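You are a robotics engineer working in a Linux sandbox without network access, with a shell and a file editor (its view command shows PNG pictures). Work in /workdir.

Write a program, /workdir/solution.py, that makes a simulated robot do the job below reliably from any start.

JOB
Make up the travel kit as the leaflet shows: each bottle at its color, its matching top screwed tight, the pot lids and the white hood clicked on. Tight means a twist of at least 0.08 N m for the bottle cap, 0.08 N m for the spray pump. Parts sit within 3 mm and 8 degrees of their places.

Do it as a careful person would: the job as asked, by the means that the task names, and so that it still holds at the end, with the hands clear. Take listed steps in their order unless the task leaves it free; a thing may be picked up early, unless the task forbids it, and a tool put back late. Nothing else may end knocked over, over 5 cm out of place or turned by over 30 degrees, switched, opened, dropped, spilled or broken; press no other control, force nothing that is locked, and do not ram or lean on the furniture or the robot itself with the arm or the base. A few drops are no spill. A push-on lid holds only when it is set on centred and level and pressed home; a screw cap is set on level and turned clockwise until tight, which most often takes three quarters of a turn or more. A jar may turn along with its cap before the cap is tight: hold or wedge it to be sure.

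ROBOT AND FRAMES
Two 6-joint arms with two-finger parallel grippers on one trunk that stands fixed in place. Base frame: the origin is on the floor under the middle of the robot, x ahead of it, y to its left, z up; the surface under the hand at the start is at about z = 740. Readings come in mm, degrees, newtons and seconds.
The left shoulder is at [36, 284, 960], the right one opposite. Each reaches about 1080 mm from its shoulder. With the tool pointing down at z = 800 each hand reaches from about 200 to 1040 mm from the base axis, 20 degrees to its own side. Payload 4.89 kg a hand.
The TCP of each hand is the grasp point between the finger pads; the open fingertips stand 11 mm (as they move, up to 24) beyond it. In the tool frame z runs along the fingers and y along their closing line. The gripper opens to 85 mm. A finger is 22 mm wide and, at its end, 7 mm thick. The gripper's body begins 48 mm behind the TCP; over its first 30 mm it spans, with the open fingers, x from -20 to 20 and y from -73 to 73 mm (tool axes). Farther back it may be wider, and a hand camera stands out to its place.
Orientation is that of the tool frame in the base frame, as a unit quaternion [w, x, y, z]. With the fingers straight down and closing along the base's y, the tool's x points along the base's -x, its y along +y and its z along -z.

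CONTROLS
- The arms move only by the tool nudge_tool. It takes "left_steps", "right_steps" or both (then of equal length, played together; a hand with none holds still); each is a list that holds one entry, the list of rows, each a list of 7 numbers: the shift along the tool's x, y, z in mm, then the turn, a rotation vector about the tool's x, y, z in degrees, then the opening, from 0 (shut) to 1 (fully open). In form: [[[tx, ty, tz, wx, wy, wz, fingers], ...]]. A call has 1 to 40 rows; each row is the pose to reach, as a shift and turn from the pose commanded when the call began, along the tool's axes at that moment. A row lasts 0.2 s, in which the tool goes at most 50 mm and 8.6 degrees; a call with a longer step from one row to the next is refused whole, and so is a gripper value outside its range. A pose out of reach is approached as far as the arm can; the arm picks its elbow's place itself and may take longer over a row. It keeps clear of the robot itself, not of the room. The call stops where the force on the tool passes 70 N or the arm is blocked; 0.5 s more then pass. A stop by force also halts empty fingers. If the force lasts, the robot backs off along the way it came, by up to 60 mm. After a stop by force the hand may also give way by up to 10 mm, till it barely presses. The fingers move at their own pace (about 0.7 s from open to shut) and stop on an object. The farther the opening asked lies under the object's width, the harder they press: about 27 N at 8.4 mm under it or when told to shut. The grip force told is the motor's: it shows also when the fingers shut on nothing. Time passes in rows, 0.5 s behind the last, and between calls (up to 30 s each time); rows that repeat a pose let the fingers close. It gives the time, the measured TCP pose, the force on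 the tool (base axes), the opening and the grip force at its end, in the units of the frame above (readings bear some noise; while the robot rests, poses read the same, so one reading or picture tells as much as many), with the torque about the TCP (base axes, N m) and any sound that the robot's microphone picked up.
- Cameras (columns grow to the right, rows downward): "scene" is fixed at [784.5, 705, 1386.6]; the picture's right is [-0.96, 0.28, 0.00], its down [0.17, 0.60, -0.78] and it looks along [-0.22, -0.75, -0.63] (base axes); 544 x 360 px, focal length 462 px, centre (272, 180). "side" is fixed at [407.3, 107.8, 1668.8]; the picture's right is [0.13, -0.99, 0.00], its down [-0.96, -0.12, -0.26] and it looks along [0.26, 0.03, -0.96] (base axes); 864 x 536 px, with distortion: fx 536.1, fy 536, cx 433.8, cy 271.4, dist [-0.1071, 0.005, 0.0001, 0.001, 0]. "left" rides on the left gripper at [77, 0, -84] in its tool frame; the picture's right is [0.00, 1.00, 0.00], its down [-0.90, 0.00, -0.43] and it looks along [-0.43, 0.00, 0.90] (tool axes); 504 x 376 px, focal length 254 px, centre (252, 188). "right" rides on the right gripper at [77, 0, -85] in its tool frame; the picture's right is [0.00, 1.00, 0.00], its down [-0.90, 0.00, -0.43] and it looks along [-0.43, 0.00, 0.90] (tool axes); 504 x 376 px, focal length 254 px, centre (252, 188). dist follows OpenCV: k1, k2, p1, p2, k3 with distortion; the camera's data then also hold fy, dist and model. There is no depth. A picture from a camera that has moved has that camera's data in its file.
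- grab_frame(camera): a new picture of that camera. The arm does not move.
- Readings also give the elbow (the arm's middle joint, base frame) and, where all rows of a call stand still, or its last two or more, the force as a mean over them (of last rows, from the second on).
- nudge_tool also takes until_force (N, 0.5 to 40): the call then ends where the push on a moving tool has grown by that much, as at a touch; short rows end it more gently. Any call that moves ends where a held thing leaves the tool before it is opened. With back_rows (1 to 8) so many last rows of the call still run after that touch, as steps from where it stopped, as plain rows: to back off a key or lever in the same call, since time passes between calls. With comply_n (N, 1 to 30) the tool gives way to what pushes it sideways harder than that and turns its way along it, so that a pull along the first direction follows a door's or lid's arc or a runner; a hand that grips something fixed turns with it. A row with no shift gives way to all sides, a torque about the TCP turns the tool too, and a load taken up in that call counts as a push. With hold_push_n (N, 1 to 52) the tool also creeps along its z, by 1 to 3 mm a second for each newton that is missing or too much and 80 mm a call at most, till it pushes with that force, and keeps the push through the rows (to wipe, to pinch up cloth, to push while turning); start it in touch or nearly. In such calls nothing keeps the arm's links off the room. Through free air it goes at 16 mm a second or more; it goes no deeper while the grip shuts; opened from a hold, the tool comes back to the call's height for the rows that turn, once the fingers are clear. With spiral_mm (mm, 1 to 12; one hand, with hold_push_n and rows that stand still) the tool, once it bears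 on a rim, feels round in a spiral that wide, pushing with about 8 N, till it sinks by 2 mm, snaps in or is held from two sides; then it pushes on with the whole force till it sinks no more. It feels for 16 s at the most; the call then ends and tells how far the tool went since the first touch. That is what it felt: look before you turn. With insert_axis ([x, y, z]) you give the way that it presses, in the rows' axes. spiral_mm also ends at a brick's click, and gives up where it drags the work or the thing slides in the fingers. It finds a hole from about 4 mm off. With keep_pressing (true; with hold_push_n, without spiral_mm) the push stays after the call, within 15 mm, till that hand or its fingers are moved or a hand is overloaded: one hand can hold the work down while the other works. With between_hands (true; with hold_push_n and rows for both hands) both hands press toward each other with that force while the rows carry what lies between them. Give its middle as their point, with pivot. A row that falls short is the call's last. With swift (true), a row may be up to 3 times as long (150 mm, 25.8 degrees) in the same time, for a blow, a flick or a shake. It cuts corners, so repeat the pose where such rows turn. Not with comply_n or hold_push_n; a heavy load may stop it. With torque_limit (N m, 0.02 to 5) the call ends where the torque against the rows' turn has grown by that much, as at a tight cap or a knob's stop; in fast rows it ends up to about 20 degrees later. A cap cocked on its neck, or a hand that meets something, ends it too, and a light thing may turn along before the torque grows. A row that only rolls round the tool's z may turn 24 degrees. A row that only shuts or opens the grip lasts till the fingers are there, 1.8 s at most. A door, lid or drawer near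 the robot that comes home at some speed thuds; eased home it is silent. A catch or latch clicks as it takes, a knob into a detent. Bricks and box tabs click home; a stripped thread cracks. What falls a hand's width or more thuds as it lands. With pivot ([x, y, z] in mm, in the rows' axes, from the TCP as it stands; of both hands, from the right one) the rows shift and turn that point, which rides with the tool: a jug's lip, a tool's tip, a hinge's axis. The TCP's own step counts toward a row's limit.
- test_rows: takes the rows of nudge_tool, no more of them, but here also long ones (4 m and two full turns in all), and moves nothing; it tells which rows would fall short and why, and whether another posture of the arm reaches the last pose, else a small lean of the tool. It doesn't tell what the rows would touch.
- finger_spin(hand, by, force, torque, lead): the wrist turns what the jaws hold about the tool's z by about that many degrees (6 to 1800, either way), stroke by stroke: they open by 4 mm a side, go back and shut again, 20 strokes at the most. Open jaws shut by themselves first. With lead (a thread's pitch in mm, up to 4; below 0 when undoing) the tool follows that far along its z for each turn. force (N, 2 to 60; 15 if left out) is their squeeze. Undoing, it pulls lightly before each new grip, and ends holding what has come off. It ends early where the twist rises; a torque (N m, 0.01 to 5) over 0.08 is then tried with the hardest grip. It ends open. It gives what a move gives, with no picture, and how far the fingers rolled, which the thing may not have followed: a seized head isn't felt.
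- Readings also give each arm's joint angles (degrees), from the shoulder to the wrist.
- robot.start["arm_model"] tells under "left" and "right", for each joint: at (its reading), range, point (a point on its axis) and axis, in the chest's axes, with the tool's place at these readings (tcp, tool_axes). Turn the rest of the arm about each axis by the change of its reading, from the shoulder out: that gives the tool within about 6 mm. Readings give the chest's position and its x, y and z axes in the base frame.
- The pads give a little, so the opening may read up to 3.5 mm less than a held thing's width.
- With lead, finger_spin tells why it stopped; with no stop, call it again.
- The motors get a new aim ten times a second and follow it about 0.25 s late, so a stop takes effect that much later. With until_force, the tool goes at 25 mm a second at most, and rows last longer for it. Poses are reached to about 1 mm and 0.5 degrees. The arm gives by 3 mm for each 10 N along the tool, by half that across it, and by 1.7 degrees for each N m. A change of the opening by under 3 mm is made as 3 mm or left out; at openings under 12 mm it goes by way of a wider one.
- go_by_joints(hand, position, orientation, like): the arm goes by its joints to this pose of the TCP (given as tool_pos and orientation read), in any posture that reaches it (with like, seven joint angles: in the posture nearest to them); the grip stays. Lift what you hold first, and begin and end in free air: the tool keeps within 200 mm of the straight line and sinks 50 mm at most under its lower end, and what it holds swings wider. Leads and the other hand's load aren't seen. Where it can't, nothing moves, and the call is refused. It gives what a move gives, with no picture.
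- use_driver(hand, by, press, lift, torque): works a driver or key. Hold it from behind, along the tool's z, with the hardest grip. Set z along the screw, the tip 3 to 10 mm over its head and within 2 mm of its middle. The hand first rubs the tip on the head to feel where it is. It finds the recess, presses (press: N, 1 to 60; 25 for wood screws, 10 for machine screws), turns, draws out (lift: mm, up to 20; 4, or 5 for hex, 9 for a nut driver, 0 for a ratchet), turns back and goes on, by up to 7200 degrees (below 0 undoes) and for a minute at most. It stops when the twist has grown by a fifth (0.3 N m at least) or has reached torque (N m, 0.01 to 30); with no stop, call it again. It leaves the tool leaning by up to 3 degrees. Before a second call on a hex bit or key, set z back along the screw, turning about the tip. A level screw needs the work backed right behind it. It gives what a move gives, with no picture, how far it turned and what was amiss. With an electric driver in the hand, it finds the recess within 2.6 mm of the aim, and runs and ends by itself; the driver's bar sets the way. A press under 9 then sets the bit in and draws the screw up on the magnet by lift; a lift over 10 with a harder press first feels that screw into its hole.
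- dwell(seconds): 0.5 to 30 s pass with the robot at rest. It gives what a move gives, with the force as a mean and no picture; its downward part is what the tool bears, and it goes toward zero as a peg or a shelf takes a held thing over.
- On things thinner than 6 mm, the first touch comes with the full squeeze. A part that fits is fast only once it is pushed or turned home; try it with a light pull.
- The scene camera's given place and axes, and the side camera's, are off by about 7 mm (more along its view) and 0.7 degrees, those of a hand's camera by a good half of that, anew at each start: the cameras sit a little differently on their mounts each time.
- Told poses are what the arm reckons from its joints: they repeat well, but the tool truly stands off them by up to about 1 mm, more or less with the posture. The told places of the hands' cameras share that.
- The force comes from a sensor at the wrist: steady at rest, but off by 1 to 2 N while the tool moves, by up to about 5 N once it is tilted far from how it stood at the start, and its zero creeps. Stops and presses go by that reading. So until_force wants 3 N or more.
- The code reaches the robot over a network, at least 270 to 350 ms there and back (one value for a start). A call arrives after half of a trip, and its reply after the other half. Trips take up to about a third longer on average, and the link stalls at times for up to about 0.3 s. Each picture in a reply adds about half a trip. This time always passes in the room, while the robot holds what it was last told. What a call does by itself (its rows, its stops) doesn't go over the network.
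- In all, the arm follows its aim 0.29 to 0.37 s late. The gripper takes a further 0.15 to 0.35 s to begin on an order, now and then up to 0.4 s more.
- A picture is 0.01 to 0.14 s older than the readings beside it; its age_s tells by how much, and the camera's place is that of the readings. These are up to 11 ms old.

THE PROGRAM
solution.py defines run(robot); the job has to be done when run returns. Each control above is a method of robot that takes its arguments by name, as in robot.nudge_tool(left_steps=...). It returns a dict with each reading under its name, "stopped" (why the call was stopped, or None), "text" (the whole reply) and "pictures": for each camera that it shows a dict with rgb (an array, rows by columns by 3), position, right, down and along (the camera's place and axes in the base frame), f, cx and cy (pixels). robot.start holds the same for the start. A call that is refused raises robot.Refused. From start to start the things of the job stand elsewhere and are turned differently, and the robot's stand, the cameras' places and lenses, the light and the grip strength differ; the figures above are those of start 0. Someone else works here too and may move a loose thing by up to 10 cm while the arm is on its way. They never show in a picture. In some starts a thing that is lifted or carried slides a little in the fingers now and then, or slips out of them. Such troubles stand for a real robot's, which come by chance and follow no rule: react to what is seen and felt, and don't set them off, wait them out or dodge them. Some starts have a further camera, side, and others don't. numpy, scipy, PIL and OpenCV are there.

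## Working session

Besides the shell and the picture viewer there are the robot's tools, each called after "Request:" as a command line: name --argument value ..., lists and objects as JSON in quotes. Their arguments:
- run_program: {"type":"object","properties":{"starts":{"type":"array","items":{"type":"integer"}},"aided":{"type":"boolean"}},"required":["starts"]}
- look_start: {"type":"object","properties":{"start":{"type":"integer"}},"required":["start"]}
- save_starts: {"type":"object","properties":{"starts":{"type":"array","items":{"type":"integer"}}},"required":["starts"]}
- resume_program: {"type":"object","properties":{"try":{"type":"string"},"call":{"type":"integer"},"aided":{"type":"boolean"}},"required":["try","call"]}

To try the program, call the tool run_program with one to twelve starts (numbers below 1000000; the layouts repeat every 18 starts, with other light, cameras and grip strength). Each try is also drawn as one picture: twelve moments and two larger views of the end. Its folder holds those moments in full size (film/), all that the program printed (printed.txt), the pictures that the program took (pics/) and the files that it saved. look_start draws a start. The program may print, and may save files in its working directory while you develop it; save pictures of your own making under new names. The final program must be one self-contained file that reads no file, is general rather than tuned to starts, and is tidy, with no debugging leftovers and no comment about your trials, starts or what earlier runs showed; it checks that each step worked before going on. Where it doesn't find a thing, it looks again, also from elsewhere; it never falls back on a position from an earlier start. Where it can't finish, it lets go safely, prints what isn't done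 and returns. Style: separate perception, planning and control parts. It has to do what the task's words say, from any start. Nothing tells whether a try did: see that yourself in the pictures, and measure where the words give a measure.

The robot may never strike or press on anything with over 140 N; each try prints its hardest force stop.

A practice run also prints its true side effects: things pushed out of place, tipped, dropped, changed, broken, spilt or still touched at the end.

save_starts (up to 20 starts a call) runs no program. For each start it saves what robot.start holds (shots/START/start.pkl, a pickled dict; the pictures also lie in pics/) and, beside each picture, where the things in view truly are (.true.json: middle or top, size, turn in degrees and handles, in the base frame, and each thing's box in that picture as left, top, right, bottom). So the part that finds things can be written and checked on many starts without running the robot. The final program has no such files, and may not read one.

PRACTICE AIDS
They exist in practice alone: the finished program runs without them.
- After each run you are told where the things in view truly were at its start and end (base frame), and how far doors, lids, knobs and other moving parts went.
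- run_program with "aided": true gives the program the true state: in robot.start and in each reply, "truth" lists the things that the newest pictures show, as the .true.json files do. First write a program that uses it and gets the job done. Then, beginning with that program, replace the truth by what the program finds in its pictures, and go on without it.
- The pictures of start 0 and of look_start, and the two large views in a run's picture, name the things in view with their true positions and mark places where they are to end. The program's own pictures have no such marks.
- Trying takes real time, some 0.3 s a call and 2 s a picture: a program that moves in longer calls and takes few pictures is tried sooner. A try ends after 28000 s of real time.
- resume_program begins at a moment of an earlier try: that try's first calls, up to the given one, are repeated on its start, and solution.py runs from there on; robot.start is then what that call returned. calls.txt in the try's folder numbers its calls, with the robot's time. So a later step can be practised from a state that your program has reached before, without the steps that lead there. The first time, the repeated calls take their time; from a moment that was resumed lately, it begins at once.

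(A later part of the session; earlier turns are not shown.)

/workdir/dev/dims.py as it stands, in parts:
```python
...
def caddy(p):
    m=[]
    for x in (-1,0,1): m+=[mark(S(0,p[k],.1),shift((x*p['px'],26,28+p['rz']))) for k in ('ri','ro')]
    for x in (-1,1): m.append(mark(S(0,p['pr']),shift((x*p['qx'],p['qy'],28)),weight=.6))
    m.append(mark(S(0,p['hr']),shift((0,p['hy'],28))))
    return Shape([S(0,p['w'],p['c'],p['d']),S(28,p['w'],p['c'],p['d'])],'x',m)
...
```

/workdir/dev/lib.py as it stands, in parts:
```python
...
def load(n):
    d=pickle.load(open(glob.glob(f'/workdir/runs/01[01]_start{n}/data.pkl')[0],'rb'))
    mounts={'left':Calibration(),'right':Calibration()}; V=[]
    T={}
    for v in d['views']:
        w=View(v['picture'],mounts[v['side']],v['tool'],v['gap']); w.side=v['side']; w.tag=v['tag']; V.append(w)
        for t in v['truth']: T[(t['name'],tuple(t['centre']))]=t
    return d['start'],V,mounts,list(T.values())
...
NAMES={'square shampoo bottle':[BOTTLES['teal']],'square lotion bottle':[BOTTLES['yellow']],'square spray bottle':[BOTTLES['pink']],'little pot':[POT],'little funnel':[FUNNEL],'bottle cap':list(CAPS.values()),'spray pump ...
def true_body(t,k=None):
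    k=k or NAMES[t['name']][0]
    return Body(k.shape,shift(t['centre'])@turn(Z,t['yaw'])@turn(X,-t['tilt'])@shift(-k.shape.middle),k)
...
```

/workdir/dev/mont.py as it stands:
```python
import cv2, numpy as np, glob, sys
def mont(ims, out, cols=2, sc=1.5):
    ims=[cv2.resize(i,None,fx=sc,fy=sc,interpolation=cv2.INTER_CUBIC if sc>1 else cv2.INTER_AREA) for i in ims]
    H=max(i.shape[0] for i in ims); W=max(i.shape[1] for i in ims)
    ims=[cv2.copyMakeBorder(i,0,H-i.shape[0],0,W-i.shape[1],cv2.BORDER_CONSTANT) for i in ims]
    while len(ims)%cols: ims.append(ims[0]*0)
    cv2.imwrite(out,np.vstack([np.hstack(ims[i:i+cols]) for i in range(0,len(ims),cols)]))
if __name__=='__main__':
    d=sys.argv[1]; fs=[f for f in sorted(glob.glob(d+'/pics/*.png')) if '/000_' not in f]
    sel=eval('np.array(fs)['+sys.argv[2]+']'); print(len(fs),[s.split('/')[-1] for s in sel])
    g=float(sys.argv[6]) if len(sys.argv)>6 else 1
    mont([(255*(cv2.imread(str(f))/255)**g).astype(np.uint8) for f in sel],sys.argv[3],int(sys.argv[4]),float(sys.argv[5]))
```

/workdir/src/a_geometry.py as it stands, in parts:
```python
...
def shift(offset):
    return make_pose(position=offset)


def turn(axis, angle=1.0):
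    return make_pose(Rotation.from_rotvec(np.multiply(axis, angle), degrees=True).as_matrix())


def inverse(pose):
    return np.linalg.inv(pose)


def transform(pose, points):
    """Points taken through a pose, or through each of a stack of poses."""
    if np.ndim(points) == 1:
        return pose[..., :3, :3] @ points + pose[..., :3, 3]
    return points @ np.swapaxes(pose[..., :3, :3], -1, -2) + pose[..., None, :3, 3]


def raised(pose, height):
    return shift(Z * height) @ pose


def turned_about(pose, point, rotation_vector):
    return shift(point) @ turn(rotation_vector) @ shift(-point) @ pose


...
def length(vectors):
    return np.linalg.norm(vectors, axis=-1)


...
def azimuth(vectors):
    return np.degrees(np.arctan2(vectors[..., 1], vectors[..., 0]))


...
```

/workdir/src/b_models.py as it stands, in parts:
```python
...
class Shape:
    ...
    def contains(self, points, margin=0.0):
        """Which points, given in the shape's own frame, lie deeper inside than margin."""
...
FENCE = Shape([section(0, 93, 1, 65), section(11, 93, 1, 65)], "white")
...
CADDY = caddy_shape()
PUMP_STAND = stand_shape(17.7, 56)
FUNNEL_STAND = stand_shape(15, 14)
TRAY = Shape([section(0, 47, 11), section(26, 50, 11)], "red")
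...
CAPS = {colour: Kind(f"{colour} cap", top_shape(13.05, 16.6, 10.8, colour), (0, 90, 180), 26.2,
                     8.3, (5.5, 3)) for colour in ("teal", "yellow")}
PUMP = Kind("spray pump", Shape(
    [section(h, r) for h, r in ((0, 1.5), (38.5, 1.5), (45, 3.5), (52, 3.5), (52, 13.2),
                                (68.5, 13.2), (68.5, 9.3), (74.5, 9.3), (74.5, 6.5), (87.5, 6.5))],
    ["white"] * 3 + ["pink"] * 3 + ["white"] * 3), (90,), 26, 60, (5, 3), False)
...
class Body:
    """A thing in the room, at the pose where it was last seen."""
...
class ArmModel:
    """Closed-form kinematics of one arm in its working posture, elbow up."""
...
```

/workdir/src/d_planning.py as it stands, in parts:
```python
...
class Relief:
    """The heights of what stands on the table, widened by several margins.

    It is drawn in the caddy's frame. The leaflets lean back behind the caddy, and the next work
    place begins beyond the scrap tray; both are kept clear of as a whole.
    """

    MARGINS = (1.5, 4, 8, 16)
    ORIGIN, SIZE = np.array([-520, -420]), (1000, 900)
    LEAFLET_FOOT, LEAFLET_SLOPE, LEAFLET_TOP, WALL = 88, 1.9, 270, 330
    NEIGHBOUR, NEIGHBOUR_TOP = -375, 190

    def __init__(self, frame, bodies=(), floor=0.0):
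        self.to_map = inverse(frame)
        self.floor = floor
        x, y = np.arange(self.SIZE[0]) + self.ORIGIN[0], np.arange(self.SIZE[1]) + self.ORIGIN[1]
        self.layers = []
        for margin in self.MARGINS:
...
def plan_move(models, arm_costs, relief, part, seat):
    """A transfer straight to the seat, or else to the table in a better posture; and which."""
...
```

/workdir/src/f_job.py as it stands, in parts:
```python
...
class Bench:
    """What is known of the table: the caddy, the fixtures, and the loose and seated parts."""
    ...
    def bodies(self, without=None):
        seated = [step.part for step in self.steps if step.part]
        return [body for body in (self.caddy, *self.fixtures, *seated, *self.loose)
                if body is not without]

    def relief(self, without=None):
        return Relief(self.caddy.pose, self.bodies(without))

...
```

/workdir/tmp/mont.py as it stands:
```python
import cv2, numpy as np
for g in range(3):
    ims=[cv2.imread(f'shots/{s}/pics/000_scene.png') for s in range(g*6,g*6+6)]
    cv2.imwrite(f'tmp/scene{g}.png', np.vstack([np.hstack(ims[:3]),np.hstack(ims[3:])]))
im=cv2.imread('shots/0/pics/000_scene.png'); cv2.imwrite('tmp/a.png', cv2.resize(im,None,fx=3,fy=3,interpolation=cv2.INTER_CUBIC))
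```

```bash
cd /workdir; sed -i 's/LEAFLET_FOOT, LEAFLET_SLOPE, LEAFLET_TOP, WALL = 88, 1.9,/LEAFLET_FOOT, LEAFLET_SLOPE, LEAFLET_TOP, WALL = 98, 1.96,/' src/d_planning.py; cat > dev/sim.py <<'EOF'
"""Planning-only trial of all layouts, with random drops."""
exec(open('/workdir/dev/lib.py').read())
import json,collections
def layout(n,flip=False):
    T={}
    for f in glob.glob(f'/workdir/shots/{n}/pics/*.true.json'):
        d=json.load(open(f)); d=d if isinstance(d,list) else d.get('things',d)
        for t in d: T[(t['name'],tuple(t['centre']))]=t
    T=list(T.values()); st=pickle.load(open(f'/workdir/shots/{n}/start.pkl','rb'))
    c=[np.array(t['centre']) for t in T if t['name']=='kit caddy'] or [np.array(t['centre'])-(139.4,-139.4,0) for t in T if t['name']=='travel kit leaflet']
    b=Bench(); F=shift((*c[0][:2],740))@turn(Z,-135); b.caddy=Body(CADDY,F)
    b.fixtures=[Body(s,F@shift(p)) for s,p in ((PUMP_STAND,(198,51,0)),(FUNNEL_STAND,(-205,-34.5,0)),(TRAY,(-303,20,0)))]
    caps=list(CAPS.values())
    for t in T:
        if t['name'] in NAMES:
            p=true_body(t,caps.pop() if t['name']=='bottle cap' else None)
            if flip and p.kind is PUMP and p.tilt>45: p.pose=turned_about(p.pose,p.centre,Z*180)
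            b.loose.append(p)
    return b,[ArmModel(s,st) for s in ('left','right')]
def drop(b,part,rng,reach=70):
    c0=part.centre
    for _ in range(500):
        tilt=rng.choice(part.kind.tilts); R=turn(Z,rng.uniform(0,360))@turn(X,tilt)@shift(-part.shape.middle)
        xy=c0[:2]+rng.normal(size=2)*reach/2
        pose=shift((*xy,740-transform(R,part.shape.corners)[:,2].min()))@R
        pts=transform(pose,part.shape.coarse_skin); loc=transform(inverse(b.caddy.pose),pts)
        if loc[:,1].min()<-214 or loc[:,0].max()>232 or (loc[:,1]-loc[:,2]/1.96).max()>100: continue
        if any(o.shape.contains(transform(inverse(o.pose),pts),-0.5).any() for o in b.bodies(part)+[Body(FENCE,b.caddy.pose)]): continue
        part.pose=pose; return
def describe(b,p): return '%s at %s tilt %.0f az %.0f'%(p.kind.name,transform(inverse(b.caddy.pose),p.centre).round(),p.tilt,azimuth((inverse(b.caddy.pose)@p.pose)[:3,2]))
def solve(b,models,step,part,log):
    for k in range(6):
        seat=b.seat(step)
        try: plan,direct=plan_move(models,[0,0],b.relief(without=part),part,raised(seat,step.slack))
        except Setback as e: log.append('FAIL '+describe(b,part)); return False
        log.append('%s%.1f'%('' if direct else 'stage',plan.cost))
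        part.pose=plan.target
        if direct: return True
    log.append('LOOP '+describe(b,part)); return False
def trial(n,flip,rng=None,which=None):
    b,models=layout(n,flip); out=[]
    for i,step in enumerate(b.steps):
        part=min((p for p in b.loose if p.kind is step.kind),key=lambda p:length(p.centre-b.seat(step)[:3,3])); log=[]
        if which is None: solve(b,models,step,part,log); out.append(' '.join(log))
        elif i==which:
            drop(b,part,rng); d=describe(b,part); t0=time.time(); ok=solve(b,models,step,part,log)
            return ok,'L%d %s: %s %.1fs'%(n,d,' '.join(log),time.time()-t0),part.kind.name
        b.loose.remove(part); part.pose=b.seat(step); step.part=part
    return out
if __name__=='__main__':
    if sys.argv[1]=='all':
        for n in range(18):
            for flip in (0,1):
                o=trial(n,flip); print(n,' | '.join(o) if not flip else o[5],end='\n' if flip else '  || ')
    else:
        rng=np.random.default_rng(int(sys.argv[1])); cnt=collections.Counter(); tot=collections.Counter()
        for k in range(int(sys.argv[2])):
            ok,txt,name=trial(rng.integers(18),0,rng,k%12); tot[name]+=1
            if not ok: cnt[name]+=1; print(txt,flush=True)
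        print(dict(cnt),sum(cnt.values()),'of',sum(tot.values()))
EOF
time python3 dev/sim.py all
```

```text
0 0.4 | 0.4 | 0.4 | 1.6 | 1.6 | 5.6 | 0.6 | 0.5 | 0.5 | 1.5 | 1.5 | 1.5  || 0 5.2
1 0.3 | 0.4 | 0.4 | 1.6 | 1.6 | 5.2 | 0.6 | 0.5 | 0.5 | 1.5 | 1.5 | 1.5  || 1 4.6
2 0.4 | 0.4 | 0.4 | 1.6 | 1.6 | 4.7 | 0.6 | 0.5 | 0.5 | 1.5 | 1.5 | 1.5  || 2 4.9
3 0.2 | 0.4 | 0.4 | 1.6 | 1.6 | 1.9 | 0.6 | 0.5 | 0.5 | 1.5 | 1.5 | 1.5  || 3 1.9
4 0.4 | 0.4 | 0.4 | 1.6 | 1.6 | FAIL spray pump at [152.  50.  13.] tilt 90 az 61 | 0.6 | 0.5 | 0.5 | 1.5 | 1.5 | 1.5  || 4 stage2.3 4.6
5 0.4 | 0.4 | 0.4 | 1.6 | 1.6 | 1.9 | 2.2 | 0.5 | 0.5 | 1.5 | 1.5 | 1.5  || 5 1.9
6 0.5 | 0.4 | 0.4 | 1.6 | 1.6 | 1.9 | 0.6 | 0.5 | 0.5 | 1.5 | 1.5 | 1.5  || 6 1.9
7 0.5 | 0.6 | 0.4 | 1.6 | 1.6 | 1.9 | 0.6 | 0.5 | 0.5 | 1.5 | 1.5 | 1.5  || 7 1.9
8 0.3 | 0.4 | 0.6 | 3.2 | 1.6 | 4.7 | 0.9 | 0.5 | 0.5 | 1.5 | 1.5 | 1.5  || 8 5.1
9 0.0 | 0.4 | 0.4 | 1.6 | 1.6 | 5.5 | 0.9 | 0.5 | 0.5 | 1.5 | 1.5 | 1.5  || 9 stage9.0 4.6
10 0.0 | 0.4 | 0.4 | 1.6 | 2.2 | FAIL spray pump at [157.  -0.  13.] tilt 90 az 91 | 0.9 | 0.5 | 0.5 | 1.5 | 1.5 | 1.5  || 10 4.6
11 0.9 | 0.4 | 0.4 | 1.6 | 1.6 | 1.9 | 2.5 | 0.5 | 0.5 | 1.5 | 1.5 | 1.5  || 11 1.9
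12 0.0 | 0.4 | 0.4 | 1.6 | 1.6 | FAIL spray pump at [113.  20.  13.] tilt 90 az 106 | 1.2 | 0.5 | 0.5 | 1.5 | 1.5 | 1.5  || 12 stage4.7 4.6
13 0.0 | 0.4 | 0.4 | 1.6 | 2.2 | 4.6 | 0.6 | 0.5 | 0.5 | 1.5 | 1.5 | 1.5  || 13 4.6
14 0.0 | 0.4 | 0.4 | 1.6 | 1.6 | 4.7 | 0.6 | 0.5 | 0.5 | 1.5 | 1.5 | 1.5  || 14 4.7
15 0.0 | 0.4 | 0.4 | 1.6 | 1.6 | FAIL spray pump at [-26. -88.  13.] tilt 90 az 155 | 0.6 | 0.5 | 0.5 | 1.5 | 1.5 | 1.5  || 15 7.6
16 0.4 | 0.4 | 0.4 | 1.6 | 1.6 | stage2.2 4.6 | 1.2 | 0.5 | 0.5 | 1.5 | 1.5 | 1.5  || 16 6.9
17 0.0 | 0.4 | 0.4 | 5.3 | 1.6 | 4.6 | 0.9 | 0.5 | 0.5 | 1.5 | 1.5 | 1.5  || 17 4.6
real	0m55.423s
user	1m39.216s
sys	0m0.526s
```

```bash
cd /workdir; time python3 dev/sim.py 1 240 | cut -c1-150
```

```text
L5 teal cap at [  27. -141.    8.] tilt 180 az -170: FAIL teal cap at [  27. -141.    8.] tilt 180 az -170 0.2s
L9 pot lid at [ 31. -98.   6.] tilt 180 az -69: stage3.8 stage0.0 stage0.0 stage0.0 stage0.0 stage0.0 LOOP pot lid at [  30. -135.   20.] tilt 90 az -
L9 pot lid at [ 177. -110.    6.] tilt 180 az 114: stage3.7 stage0.0 stage0.0 stage0.0 stage0.0 stage0.0 LOOP pot lid at [ 135. -120.   20.] tilt 90 a
L12 funnel at [-179.  -78.   22.] tilt 180 az 1: FAIL funnel at [-179.  -78.   22.] tilt 180 az 1 0.2s
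L17 pink bottle at [-181.   55.   17.] tilt 90 az 99: FAIL pink bottle at [-181.   55.   17.] tilt 90 az 99 0.1s
L14 teal cap at [ 183. -113.   13.] tilt 90 az -17: stage0.7 stage0.2 stage0.2 stage0.2 stage0.2 stage0.2 LOOP teal cap at [ -30. -105.   13.] tilt 90
L11 pot lid at [  15. -119.    6.] tilt 180 az 44: stage3.7 stage0.0 stage0.0 stage0.0 stage0.0 stage0.0 LOOP pot lid at [  -0. -135.   20.] tilt 90 a
L1 funnel at [-195. -125.   22.] tilt 180 az -180: FAIL funnel at [-195. -125.   22.] tilt 180 az -180 0.2s
L1 yellow bottle at [-140.  -60.   17.] tilt 90 az -107: FAIL yellow bottle at [-140.  -60.   17.] tilt 90 az -107 0.1s
L14 yellow cap at [ 118. -112.    8.] tilt 180 az 32: FAIL yellow cap at [ 118. -112.    8.] tilt 180 az 32 0.4s
L3 pot lid at [  -8. -112.    6.] tilt 180 az 55: stage3.7 stage0.0 stage0.0 stage0.0 stage0.0 stage0.0 LOOP pot lid at [ -15. -135.   20.] tilt 90 az
L13 pot lid at [ 139. -115.   20.] tilt 90 az -175: stage0.0 stage0.0 stage0.0 stage0.0 stage0.0 stage0.0 LOOP pot lid at [ 135. -120.   20.] tilt 90 
L11 yellow cap at [ 126. -197.   13.] tilt 90 az -153: stage0.0 stage0.1 stage0.1 stage0.1 stage0.1 stage0.1 LOOP yellow cap at [  -0. -120.   13.] ti
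L3 spray pump at [170.   8.  13.] tilt 90 az 26: FAIL spray pump at [170.   8.  13.] tilt 90 az 26 0.2s
L14 yellow bottle at [-155.  -13.   17.] tilt 90 az 108: FAIL yellow bottle at [-155.  -13.   17.] tilt 90 az 108 0.2s
L11 teal cap at [171. -97.  13.] tilt 90 az -17: stage0.8 stage0.1 stage0.1 stage0.1 stage0.1 stage0.1 LOOP teal cap at [  -0. -120.   13.] tilt 90 az
L0 yellow cap at [107.  22.  13.] tilt 90 az -87: FAIL yellow cap at [107.  22.  13.] tilt 90 az -87 0.2s
L2 pot lid at [  19. -144.   20.] tilt 90 az 36: stage0.0 stage0.0 stage0.0 stage0.0 stage0.0 stage0.0 LOOP pot lid at [  15. -135.   20.] tilt 90 az 
L6 pot lid at [217. -54.  20.] tilt 90 az -3: stage0.0 stage0.0 stage0.0 stage0.0 stage0.0 stage0.0 LOOP pot lid at [ 150. -105.   20.] tilt 90 az -10
L2 teal cap at [ 178. -164.   13.] tilt 90 az -115: stage0.0 stage0.0 stage0.0 stage0.0 stage0.0 stage0.0 LOOP teal cap at [ 165. -165.   13.] tilt 90
L12 yellow cap at [132. -60.   8.] tilt 180 az 102: FAIL yellow cap at [132. -60.   8.] tilt 180 az 102 0.3s
L12 pot lid at [ 116. -130.    6.] tilt 180 az 11: stage3.7 stage0.0 stage0.0 stage0.0 stage0.0 stage0.0 LOOP pot lid at [  15. -135.   20.] tilt 90 a
L5 pot lid at [119. -43.  20.] tilt 90 az -151: stage1.4 stage0.0 stage0.0 stage0.0 stage0.0 stage0.0 LOOP pot lid at [ 150. -105.   20.] tilt 90 az -
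L14 yellow cap at [114. -74.   8.] tilt 180 az -168: FAIL yellow cap at [114. -74.   8.] tilt 180 az -168 0.4s
L1 pot lid at [ 120. -167.    6.] tilt 180 az 91: stage3.7 stage0.0 stage0.0 stage0.0 stage0.0 stage0.0 LOOP pot lid at [  90. -135.   20.] tilt 90 az
L9 teal bottle at [-179.   57.   17.] tilt 90 az 75: FAIL teal bottle at [-179.   57.   17.] tilt 90 az 75 0.1s
L2 teal cap at [ 135. -140.    8.] tilt 180 az 124: FAIL teal cap at [ 135. -140.    8.] tilt 180 az 124 0.4s
L15 yellow cap at [201. -95.   8.] tilt 180 az -106: FAIL yellow cap at [201. -95.   8.] tilt 180 az -106 0.4s
L14 funnel at [-164. -100.   22.] tilt 180 az 4: FAIL funnel at [-164. -100.   22.] tilt 180 az 4 0.3s
L11 pink bottle at [-162.  -97.   17.] tilt 90 az -37: FAIL pink bottle at [-162.  -97.   17.] tilt 90 az -37 0.1s
L4 teal cap at [  29. -123.   13.] tilt 90 az -5: stage0.0 stage0.0 stage0.0 stage0.0 stage0.0 stage0.0 LOOP teal cap at [  15. -135.   13.] tilt 90 a
L2 yellow cap at [  -8. -151.    8.] tilt 180 az 43: FAIL yellow cap at [  -8. -151.    8.] tilt 180 az 43 0.4s
L12 hood at [157.  67.  12.] tilt 180 az 165: FAIL hood at [157.  67.  12.] tilt 180 az 165 0.3s
L6 pot lid at [ 144. -169.   20.] tilt 90 az 101: stage0.0 stage0.0 stage0.0 stage0.0 stage0.0 stage0.0 LOOP pot lid at [ 105. -135.   20.] tilt 90 az
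L1 pot lid at [ 100. -192.    6.] tilt 180 az 35: stage3.7 stage0.0 stage0.0 stage0.0 stage0.0 stage0.0 LOOP pot lid at [  75. -135.   20.] tilt 90 az
L2 funnel at [-225.  -89.   22.] tilt 180 az 54: FAIL funnel at [-225.  -89.   22.] tilt 180 az 54 0.3s
L17 yellow bottle at [-121.  -59.   17.] tilt 90 az -72: FAIL yellow bottle at [-121.  -59.   17.] tilt 90 az -72 0.1s
L17 pink bottle at [-153.   10.   17.] tilt 90 az -103: FAIL pink bottle at [-153.   10.   17.] tilt 90 az -103 0.1s
L2 hood at [160.  64.  12.] tilt 90 az 47: FAIL hood at [160.  64.  12.] tilt 90 az 47 0.2s
L16 pot lid at [  92. -106.    6.] tilt 180 az 60: stage3.7 stage0.0 stage0.0 stage0.0 stage0.0 stage0.0 LOOP pot lid at [  30. -150.   20.] tilt 90 a
L6 teal cap at [ -11. -109.   13.] tilt 90 az 121: stage0.2 stage0.0 stage0.0 stage0.0 stage0.0 stage0.0 LOOP teal cap at [  15. -120.   13.] tilt 90 
L12 yellow cap at [118. -76.  13.] tilt 90 az 86: stage1.5 stage0.0 stage0.0 stage0.0 stage0.0 stage0.0 LOOP yellow cap at [ -75. -165.   13.] tilt 90
L17 hood at [112.  11.  12.] tilt 90 az 41: FAIL hood at [112.  11.  12.] tilt 90 az 41 0.1s
L10 pot lid at [  43. -185.   20.] tilt 90 az 176: stage0.0 stage0.0 stage0.0 stage0.0 stage0.0 stage0.0 LOOP pot lid at [  45. -135.   20.] tilt 90 a
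L11 pot lid at [ 155. -139.    6.] tilt 180 az -85: stage3.7 stage0.0 stage0.0 stage0.0 stage0.0 stage0.0 LOOP pot lid at [ 135. -120.   20.] tilt 90 
L6 teal cap at [  47. -130.   13.] tilt 90 az 136: stage0.5 stage0.0 stage0.0 stage0.0 stage0.0 stage0.0 LOOP teal cap at [  30. -120.   13.] tilt 90 
L10 yellow cap at [136.  -8.  13.] tilt 90 az -145: FAIL yellow cap at [136.  -8.  13.] tilt 90 az -145 0.2s
L7 pot at [-33. -84.  19.] tilt 90 az -148: FAIL pot at [-33. -84.  19.] tilt 90 az -148 0.2s
L1 pot lid at [  50. -127.    6.] tilt 180 az 129: stage3.8 stage0.0 stage0.0 stage0.0 stage0.0 stage0.0 LOOP pot lid at [ -45. -135.   20.] tilt 90 a
L1 funnel at [-221.  -75.   22.] tilt 180 az 51: FAIL funnel at [-221.  -75.   22.] tilt 180 az 51 0.2s
L4 pink bottle at [-128.   27.   17.] tilt 90 az -52: FAIL pink bottle at [-128.   27.   17.] tilt 90 az -52 0.1s
L10 yellow cap at [118. -10.   8.] tilt 0 az 0: FAIL yellow cap at [118. -10.   8.] tilt 0 az 0 0.4s
L3 pot lid at [  49. -115.   20.] tilt 90 az 179: stage0.2 stage0.0 stage0.0 stage0.0 stage0.0 stage0.0 LOOP pot lid at [  45. -135.   20.] tilt 90 az
L8 pot lid at [174. -95.  20.] tilt 90 az -160: stage0.0 stage0.0 stage0.0 stage0.0 stage0.0 stage0.0 LOOP pot lid at [ 150. -105.   20.] tilt 90 az -
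L4 yellow bottle at [-137.  -88.   17.] tilt 90 az 140: FAIL yellow bottle at [-137.  -88.   17.] tilt 90 az 140 0.1s
L2 yellow cap at [ -31. -141.   13.] tilt 90 az 120: stage2.1 stage0.0 stage0.0 stage0.0 stage0.0 stage0.0 LOOP yellow cap at [ 150. -165.   13.] tilt
L17 pot lid at [  75. -165.    6.] tilt 180 az -31: stage3.7 stage0.0 stage0.0 stage0.0 stage0.0 stage0.0 LOOP pot lid at [ 150. -105.   20.] tilt 90 
L16 pot lid at [  51. -166.   20.] tilt 90 az 161: stage0.0 stage0.0 stage0.0 stage0.0 stage0.0 stage0.0 LOOP pot lid at [  45. -135.   20.] tilt 90 a
L2 pink bottle at [-153.   21.   17.] tilt 90 az 55: FAIL pink bottle at [-153.   21.   17.] tilt 90 az 55 0.0s
L9 teal cap at [ 113. -168.    8.] tilt 180 az 164: FAIL teal cap at [ 113. -168.    8.] tilt 180 az 164 0.3s
L9 pot lid at [ 156. -184.    6.] tilt 180 az -84: stage3.7 stage0.0 stage0.0 stage0.0 stage0.0 stage0.0 LOOP pot lid at [ 105. -135.   20.] tilt 90 a
L8 yellow bottle at [-207.  -73.   17.] tilt 90 az -0: FAIL yellow bottle at [-207.  -73.   17.] tilt 90 az -0 0.1s
L9 teal cap at [  84. -187.    8.] tilt 180 az -89: FAIL teal cap at [  84. -187.    8.] tilt 180 az -89 0.5s
L11 yellow cap at [ 107. -153.   13.] tilt 90 az -77: stage0.6 stage0.1 stage0.1 stage0.1 stage0.1 stage0.1 LOOP yellow cap at [  -0. -120.   13.] til
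L11 pot lid at [  57. -141.    6.] tilt 180 az 83: stage3.7 stage0.0 stage0.0 stage0.0 stage0.0 stage0.0 LOOP pot lid at [  60. -135.   20.] tilt 90 a
L7 pot lid at [ 102. -196.   20.] tilt 90 az -38: stage0.0 stage0.0 stage0.0 stage0.0 stage0.0 stage0.0 LOOP pot lid at [  75. -135.   20.] tilt 90 az
L0 funnel at [  91. -176.   22.] tilt 180 az 174: FAIL funnel at [  91. -176.   22.] tilt 180 az 174 0.3s
L1 pink bottle at [-141.   64.   17.] tilt 90 az 125: FAIL pink bottle at [-141.   64.   17.] tilt 90 az 125 0.1s
L7 teal cap at [  18. -179.    8.] tilt 180 az 135: FAIL teal cap at [  18. -179.    8.] tilt 180 az 135 0.5s
L15 yellow cap at [195. -83.   8.] tilt 180 az 57: FAIL yellow cap at [195. -83.   8.] tilt 180 az 57 0.4s
L0 pot lid at [  54. -181.    6.] tilt 180 az 153: stage4.3 stage0.0 stage0.0 stage0.0 stage0.0 stage0.0 LOOP pot lid at [ -75. -135.   20.] tilt 90 a
L4 pot lid at [  58. -116.    6.] tilt 180 az 75: stage3.7 stage0.0 stage0.0 stage0.0 stage0.0 stage0.0 LOOP pot lid at [  60. -135.   20.] tilt 90 az
L16 teal cap at [ -66. -117.    8.] tilt 180 az 166: FAIL teal cap at [ -66. -117.    8.] tilt 180 az 166 0.3s
L1 pot lid at [  11. -168.    6.] tilt 180 az 64: stage3.7 stage0.0 stage0.0 stage0.0 stage0.0 stage0.0 LOOP pot lid at [  15. -135.   20.] tilt 90 az
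L8 pot lid at [ 185. -137.    6.] tilt 180 az 23: stage3.7 stage0.0 stage0.0 stage0.0 stage0.0 stage0.0 LOOP pot lid at [ 135. -120.   20.] tilt 90 az
L8 funnel at [-215. -126.   22.] tilt 180 az -46: FAIL funnel at [-215. -126.   22.] tilt 180 az -46 0.3s
L5 yellow bottle at [ -69. -100.   17.] tilt 90 az 127: FAIL yellow bottle at [ -69. -100.   17.] tilt 90 az 127 0.2s
L17 pink bottle at [-142.  -16.   17.] tilt 90 az -121: FAIL pink bottle at [-142.  -16.   17.] tilt 90 az -121 0.1s
L12 teal cap at [-157.  -76.    8.] tilt 180 az -113: FAIL teal cap at [-157.  -76.    8.] tilt 180 az -113 0.4s
L10 hood at [134.  81.  12.] tilt 180 az 161: FAIL hood at [134.  81.  12.] tilt 180 az 161 0.4s
L7 pot lid at [ 162. -113.   20.] tilt 90 az -158: stage0.0 stage0.0 stage0.0 stage0.0 stage0.0 stage0.0 LOOP pot lid at [ 150. -105.   20.] tilt 90 a
L11 pot lid at [ 198. -164.   20.] tilt 90 az 119: stage0.1 stage0.0 stage0.0 stage0.0 stage0.0 stage0.0 LOOP pot lid at [ 135. -120.   20.] tilt 90 a
L6 funnel at [-308.  -63.   22.] tilt 180 az -106: FAIL funnel at [-308.  -63.   22.] tilt 180 az -106 0.1s
L7 pink bottle at [-121.   29.   17.] tilt 90 az 87: FAIL pink bottle at [-121.   29.   17.] tilt 90 az 87 0.1s
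L5 teal cap at [  18. -131.   13.] tilt 90 az -78: stage0.0 stage0.0 stage0.0 stage0.0 stage0.0 stage0.0 LOOP teal cap at [  15. -135.   13.] tilt 90 
L13 yellow cap at [197. -47.  13.] tilt 90 az 174: stage2.3 stage0.0 stage0.0 stage0.0 stage0.0 stage0.0 LOOP yellow cap at [-150. -165.   13.] tilt 9
L14 pot lid at [  -8. -165.   20.] tilt 90 az -179: stage0.0 stage0.0 stage0.0 stage0.0 stage0.0 stage0.0 LOOP pot lid at [  -0. -135.   20.] tilt 90 
L14 pot lid at [210. -68.   6.] tilt 180 az -74: stage3.7 stage0.0 stage0.0 stage0.0 stage0.0 stage0.0 LOOP pot lid at [ 135. -120.   20.] tilt 90 az 
L12 funnel at [-255.  -95.   22.] tilt 180 az -71: FAIL funnel at [-255.  -95.   22.] tilt 180 az -71 0.3s
{'teal cap': 14, 'pot lid': 31, 'funnel': 9, 'pink bottle': 8, 'yellow bottle': 6, 'yellow cap': 14, 'spray pump': 1, 'teal bottle': 1, 'hood': 4, 'po
real	3m21.664s
user	4m8.791s
sys	0m7.904s
```

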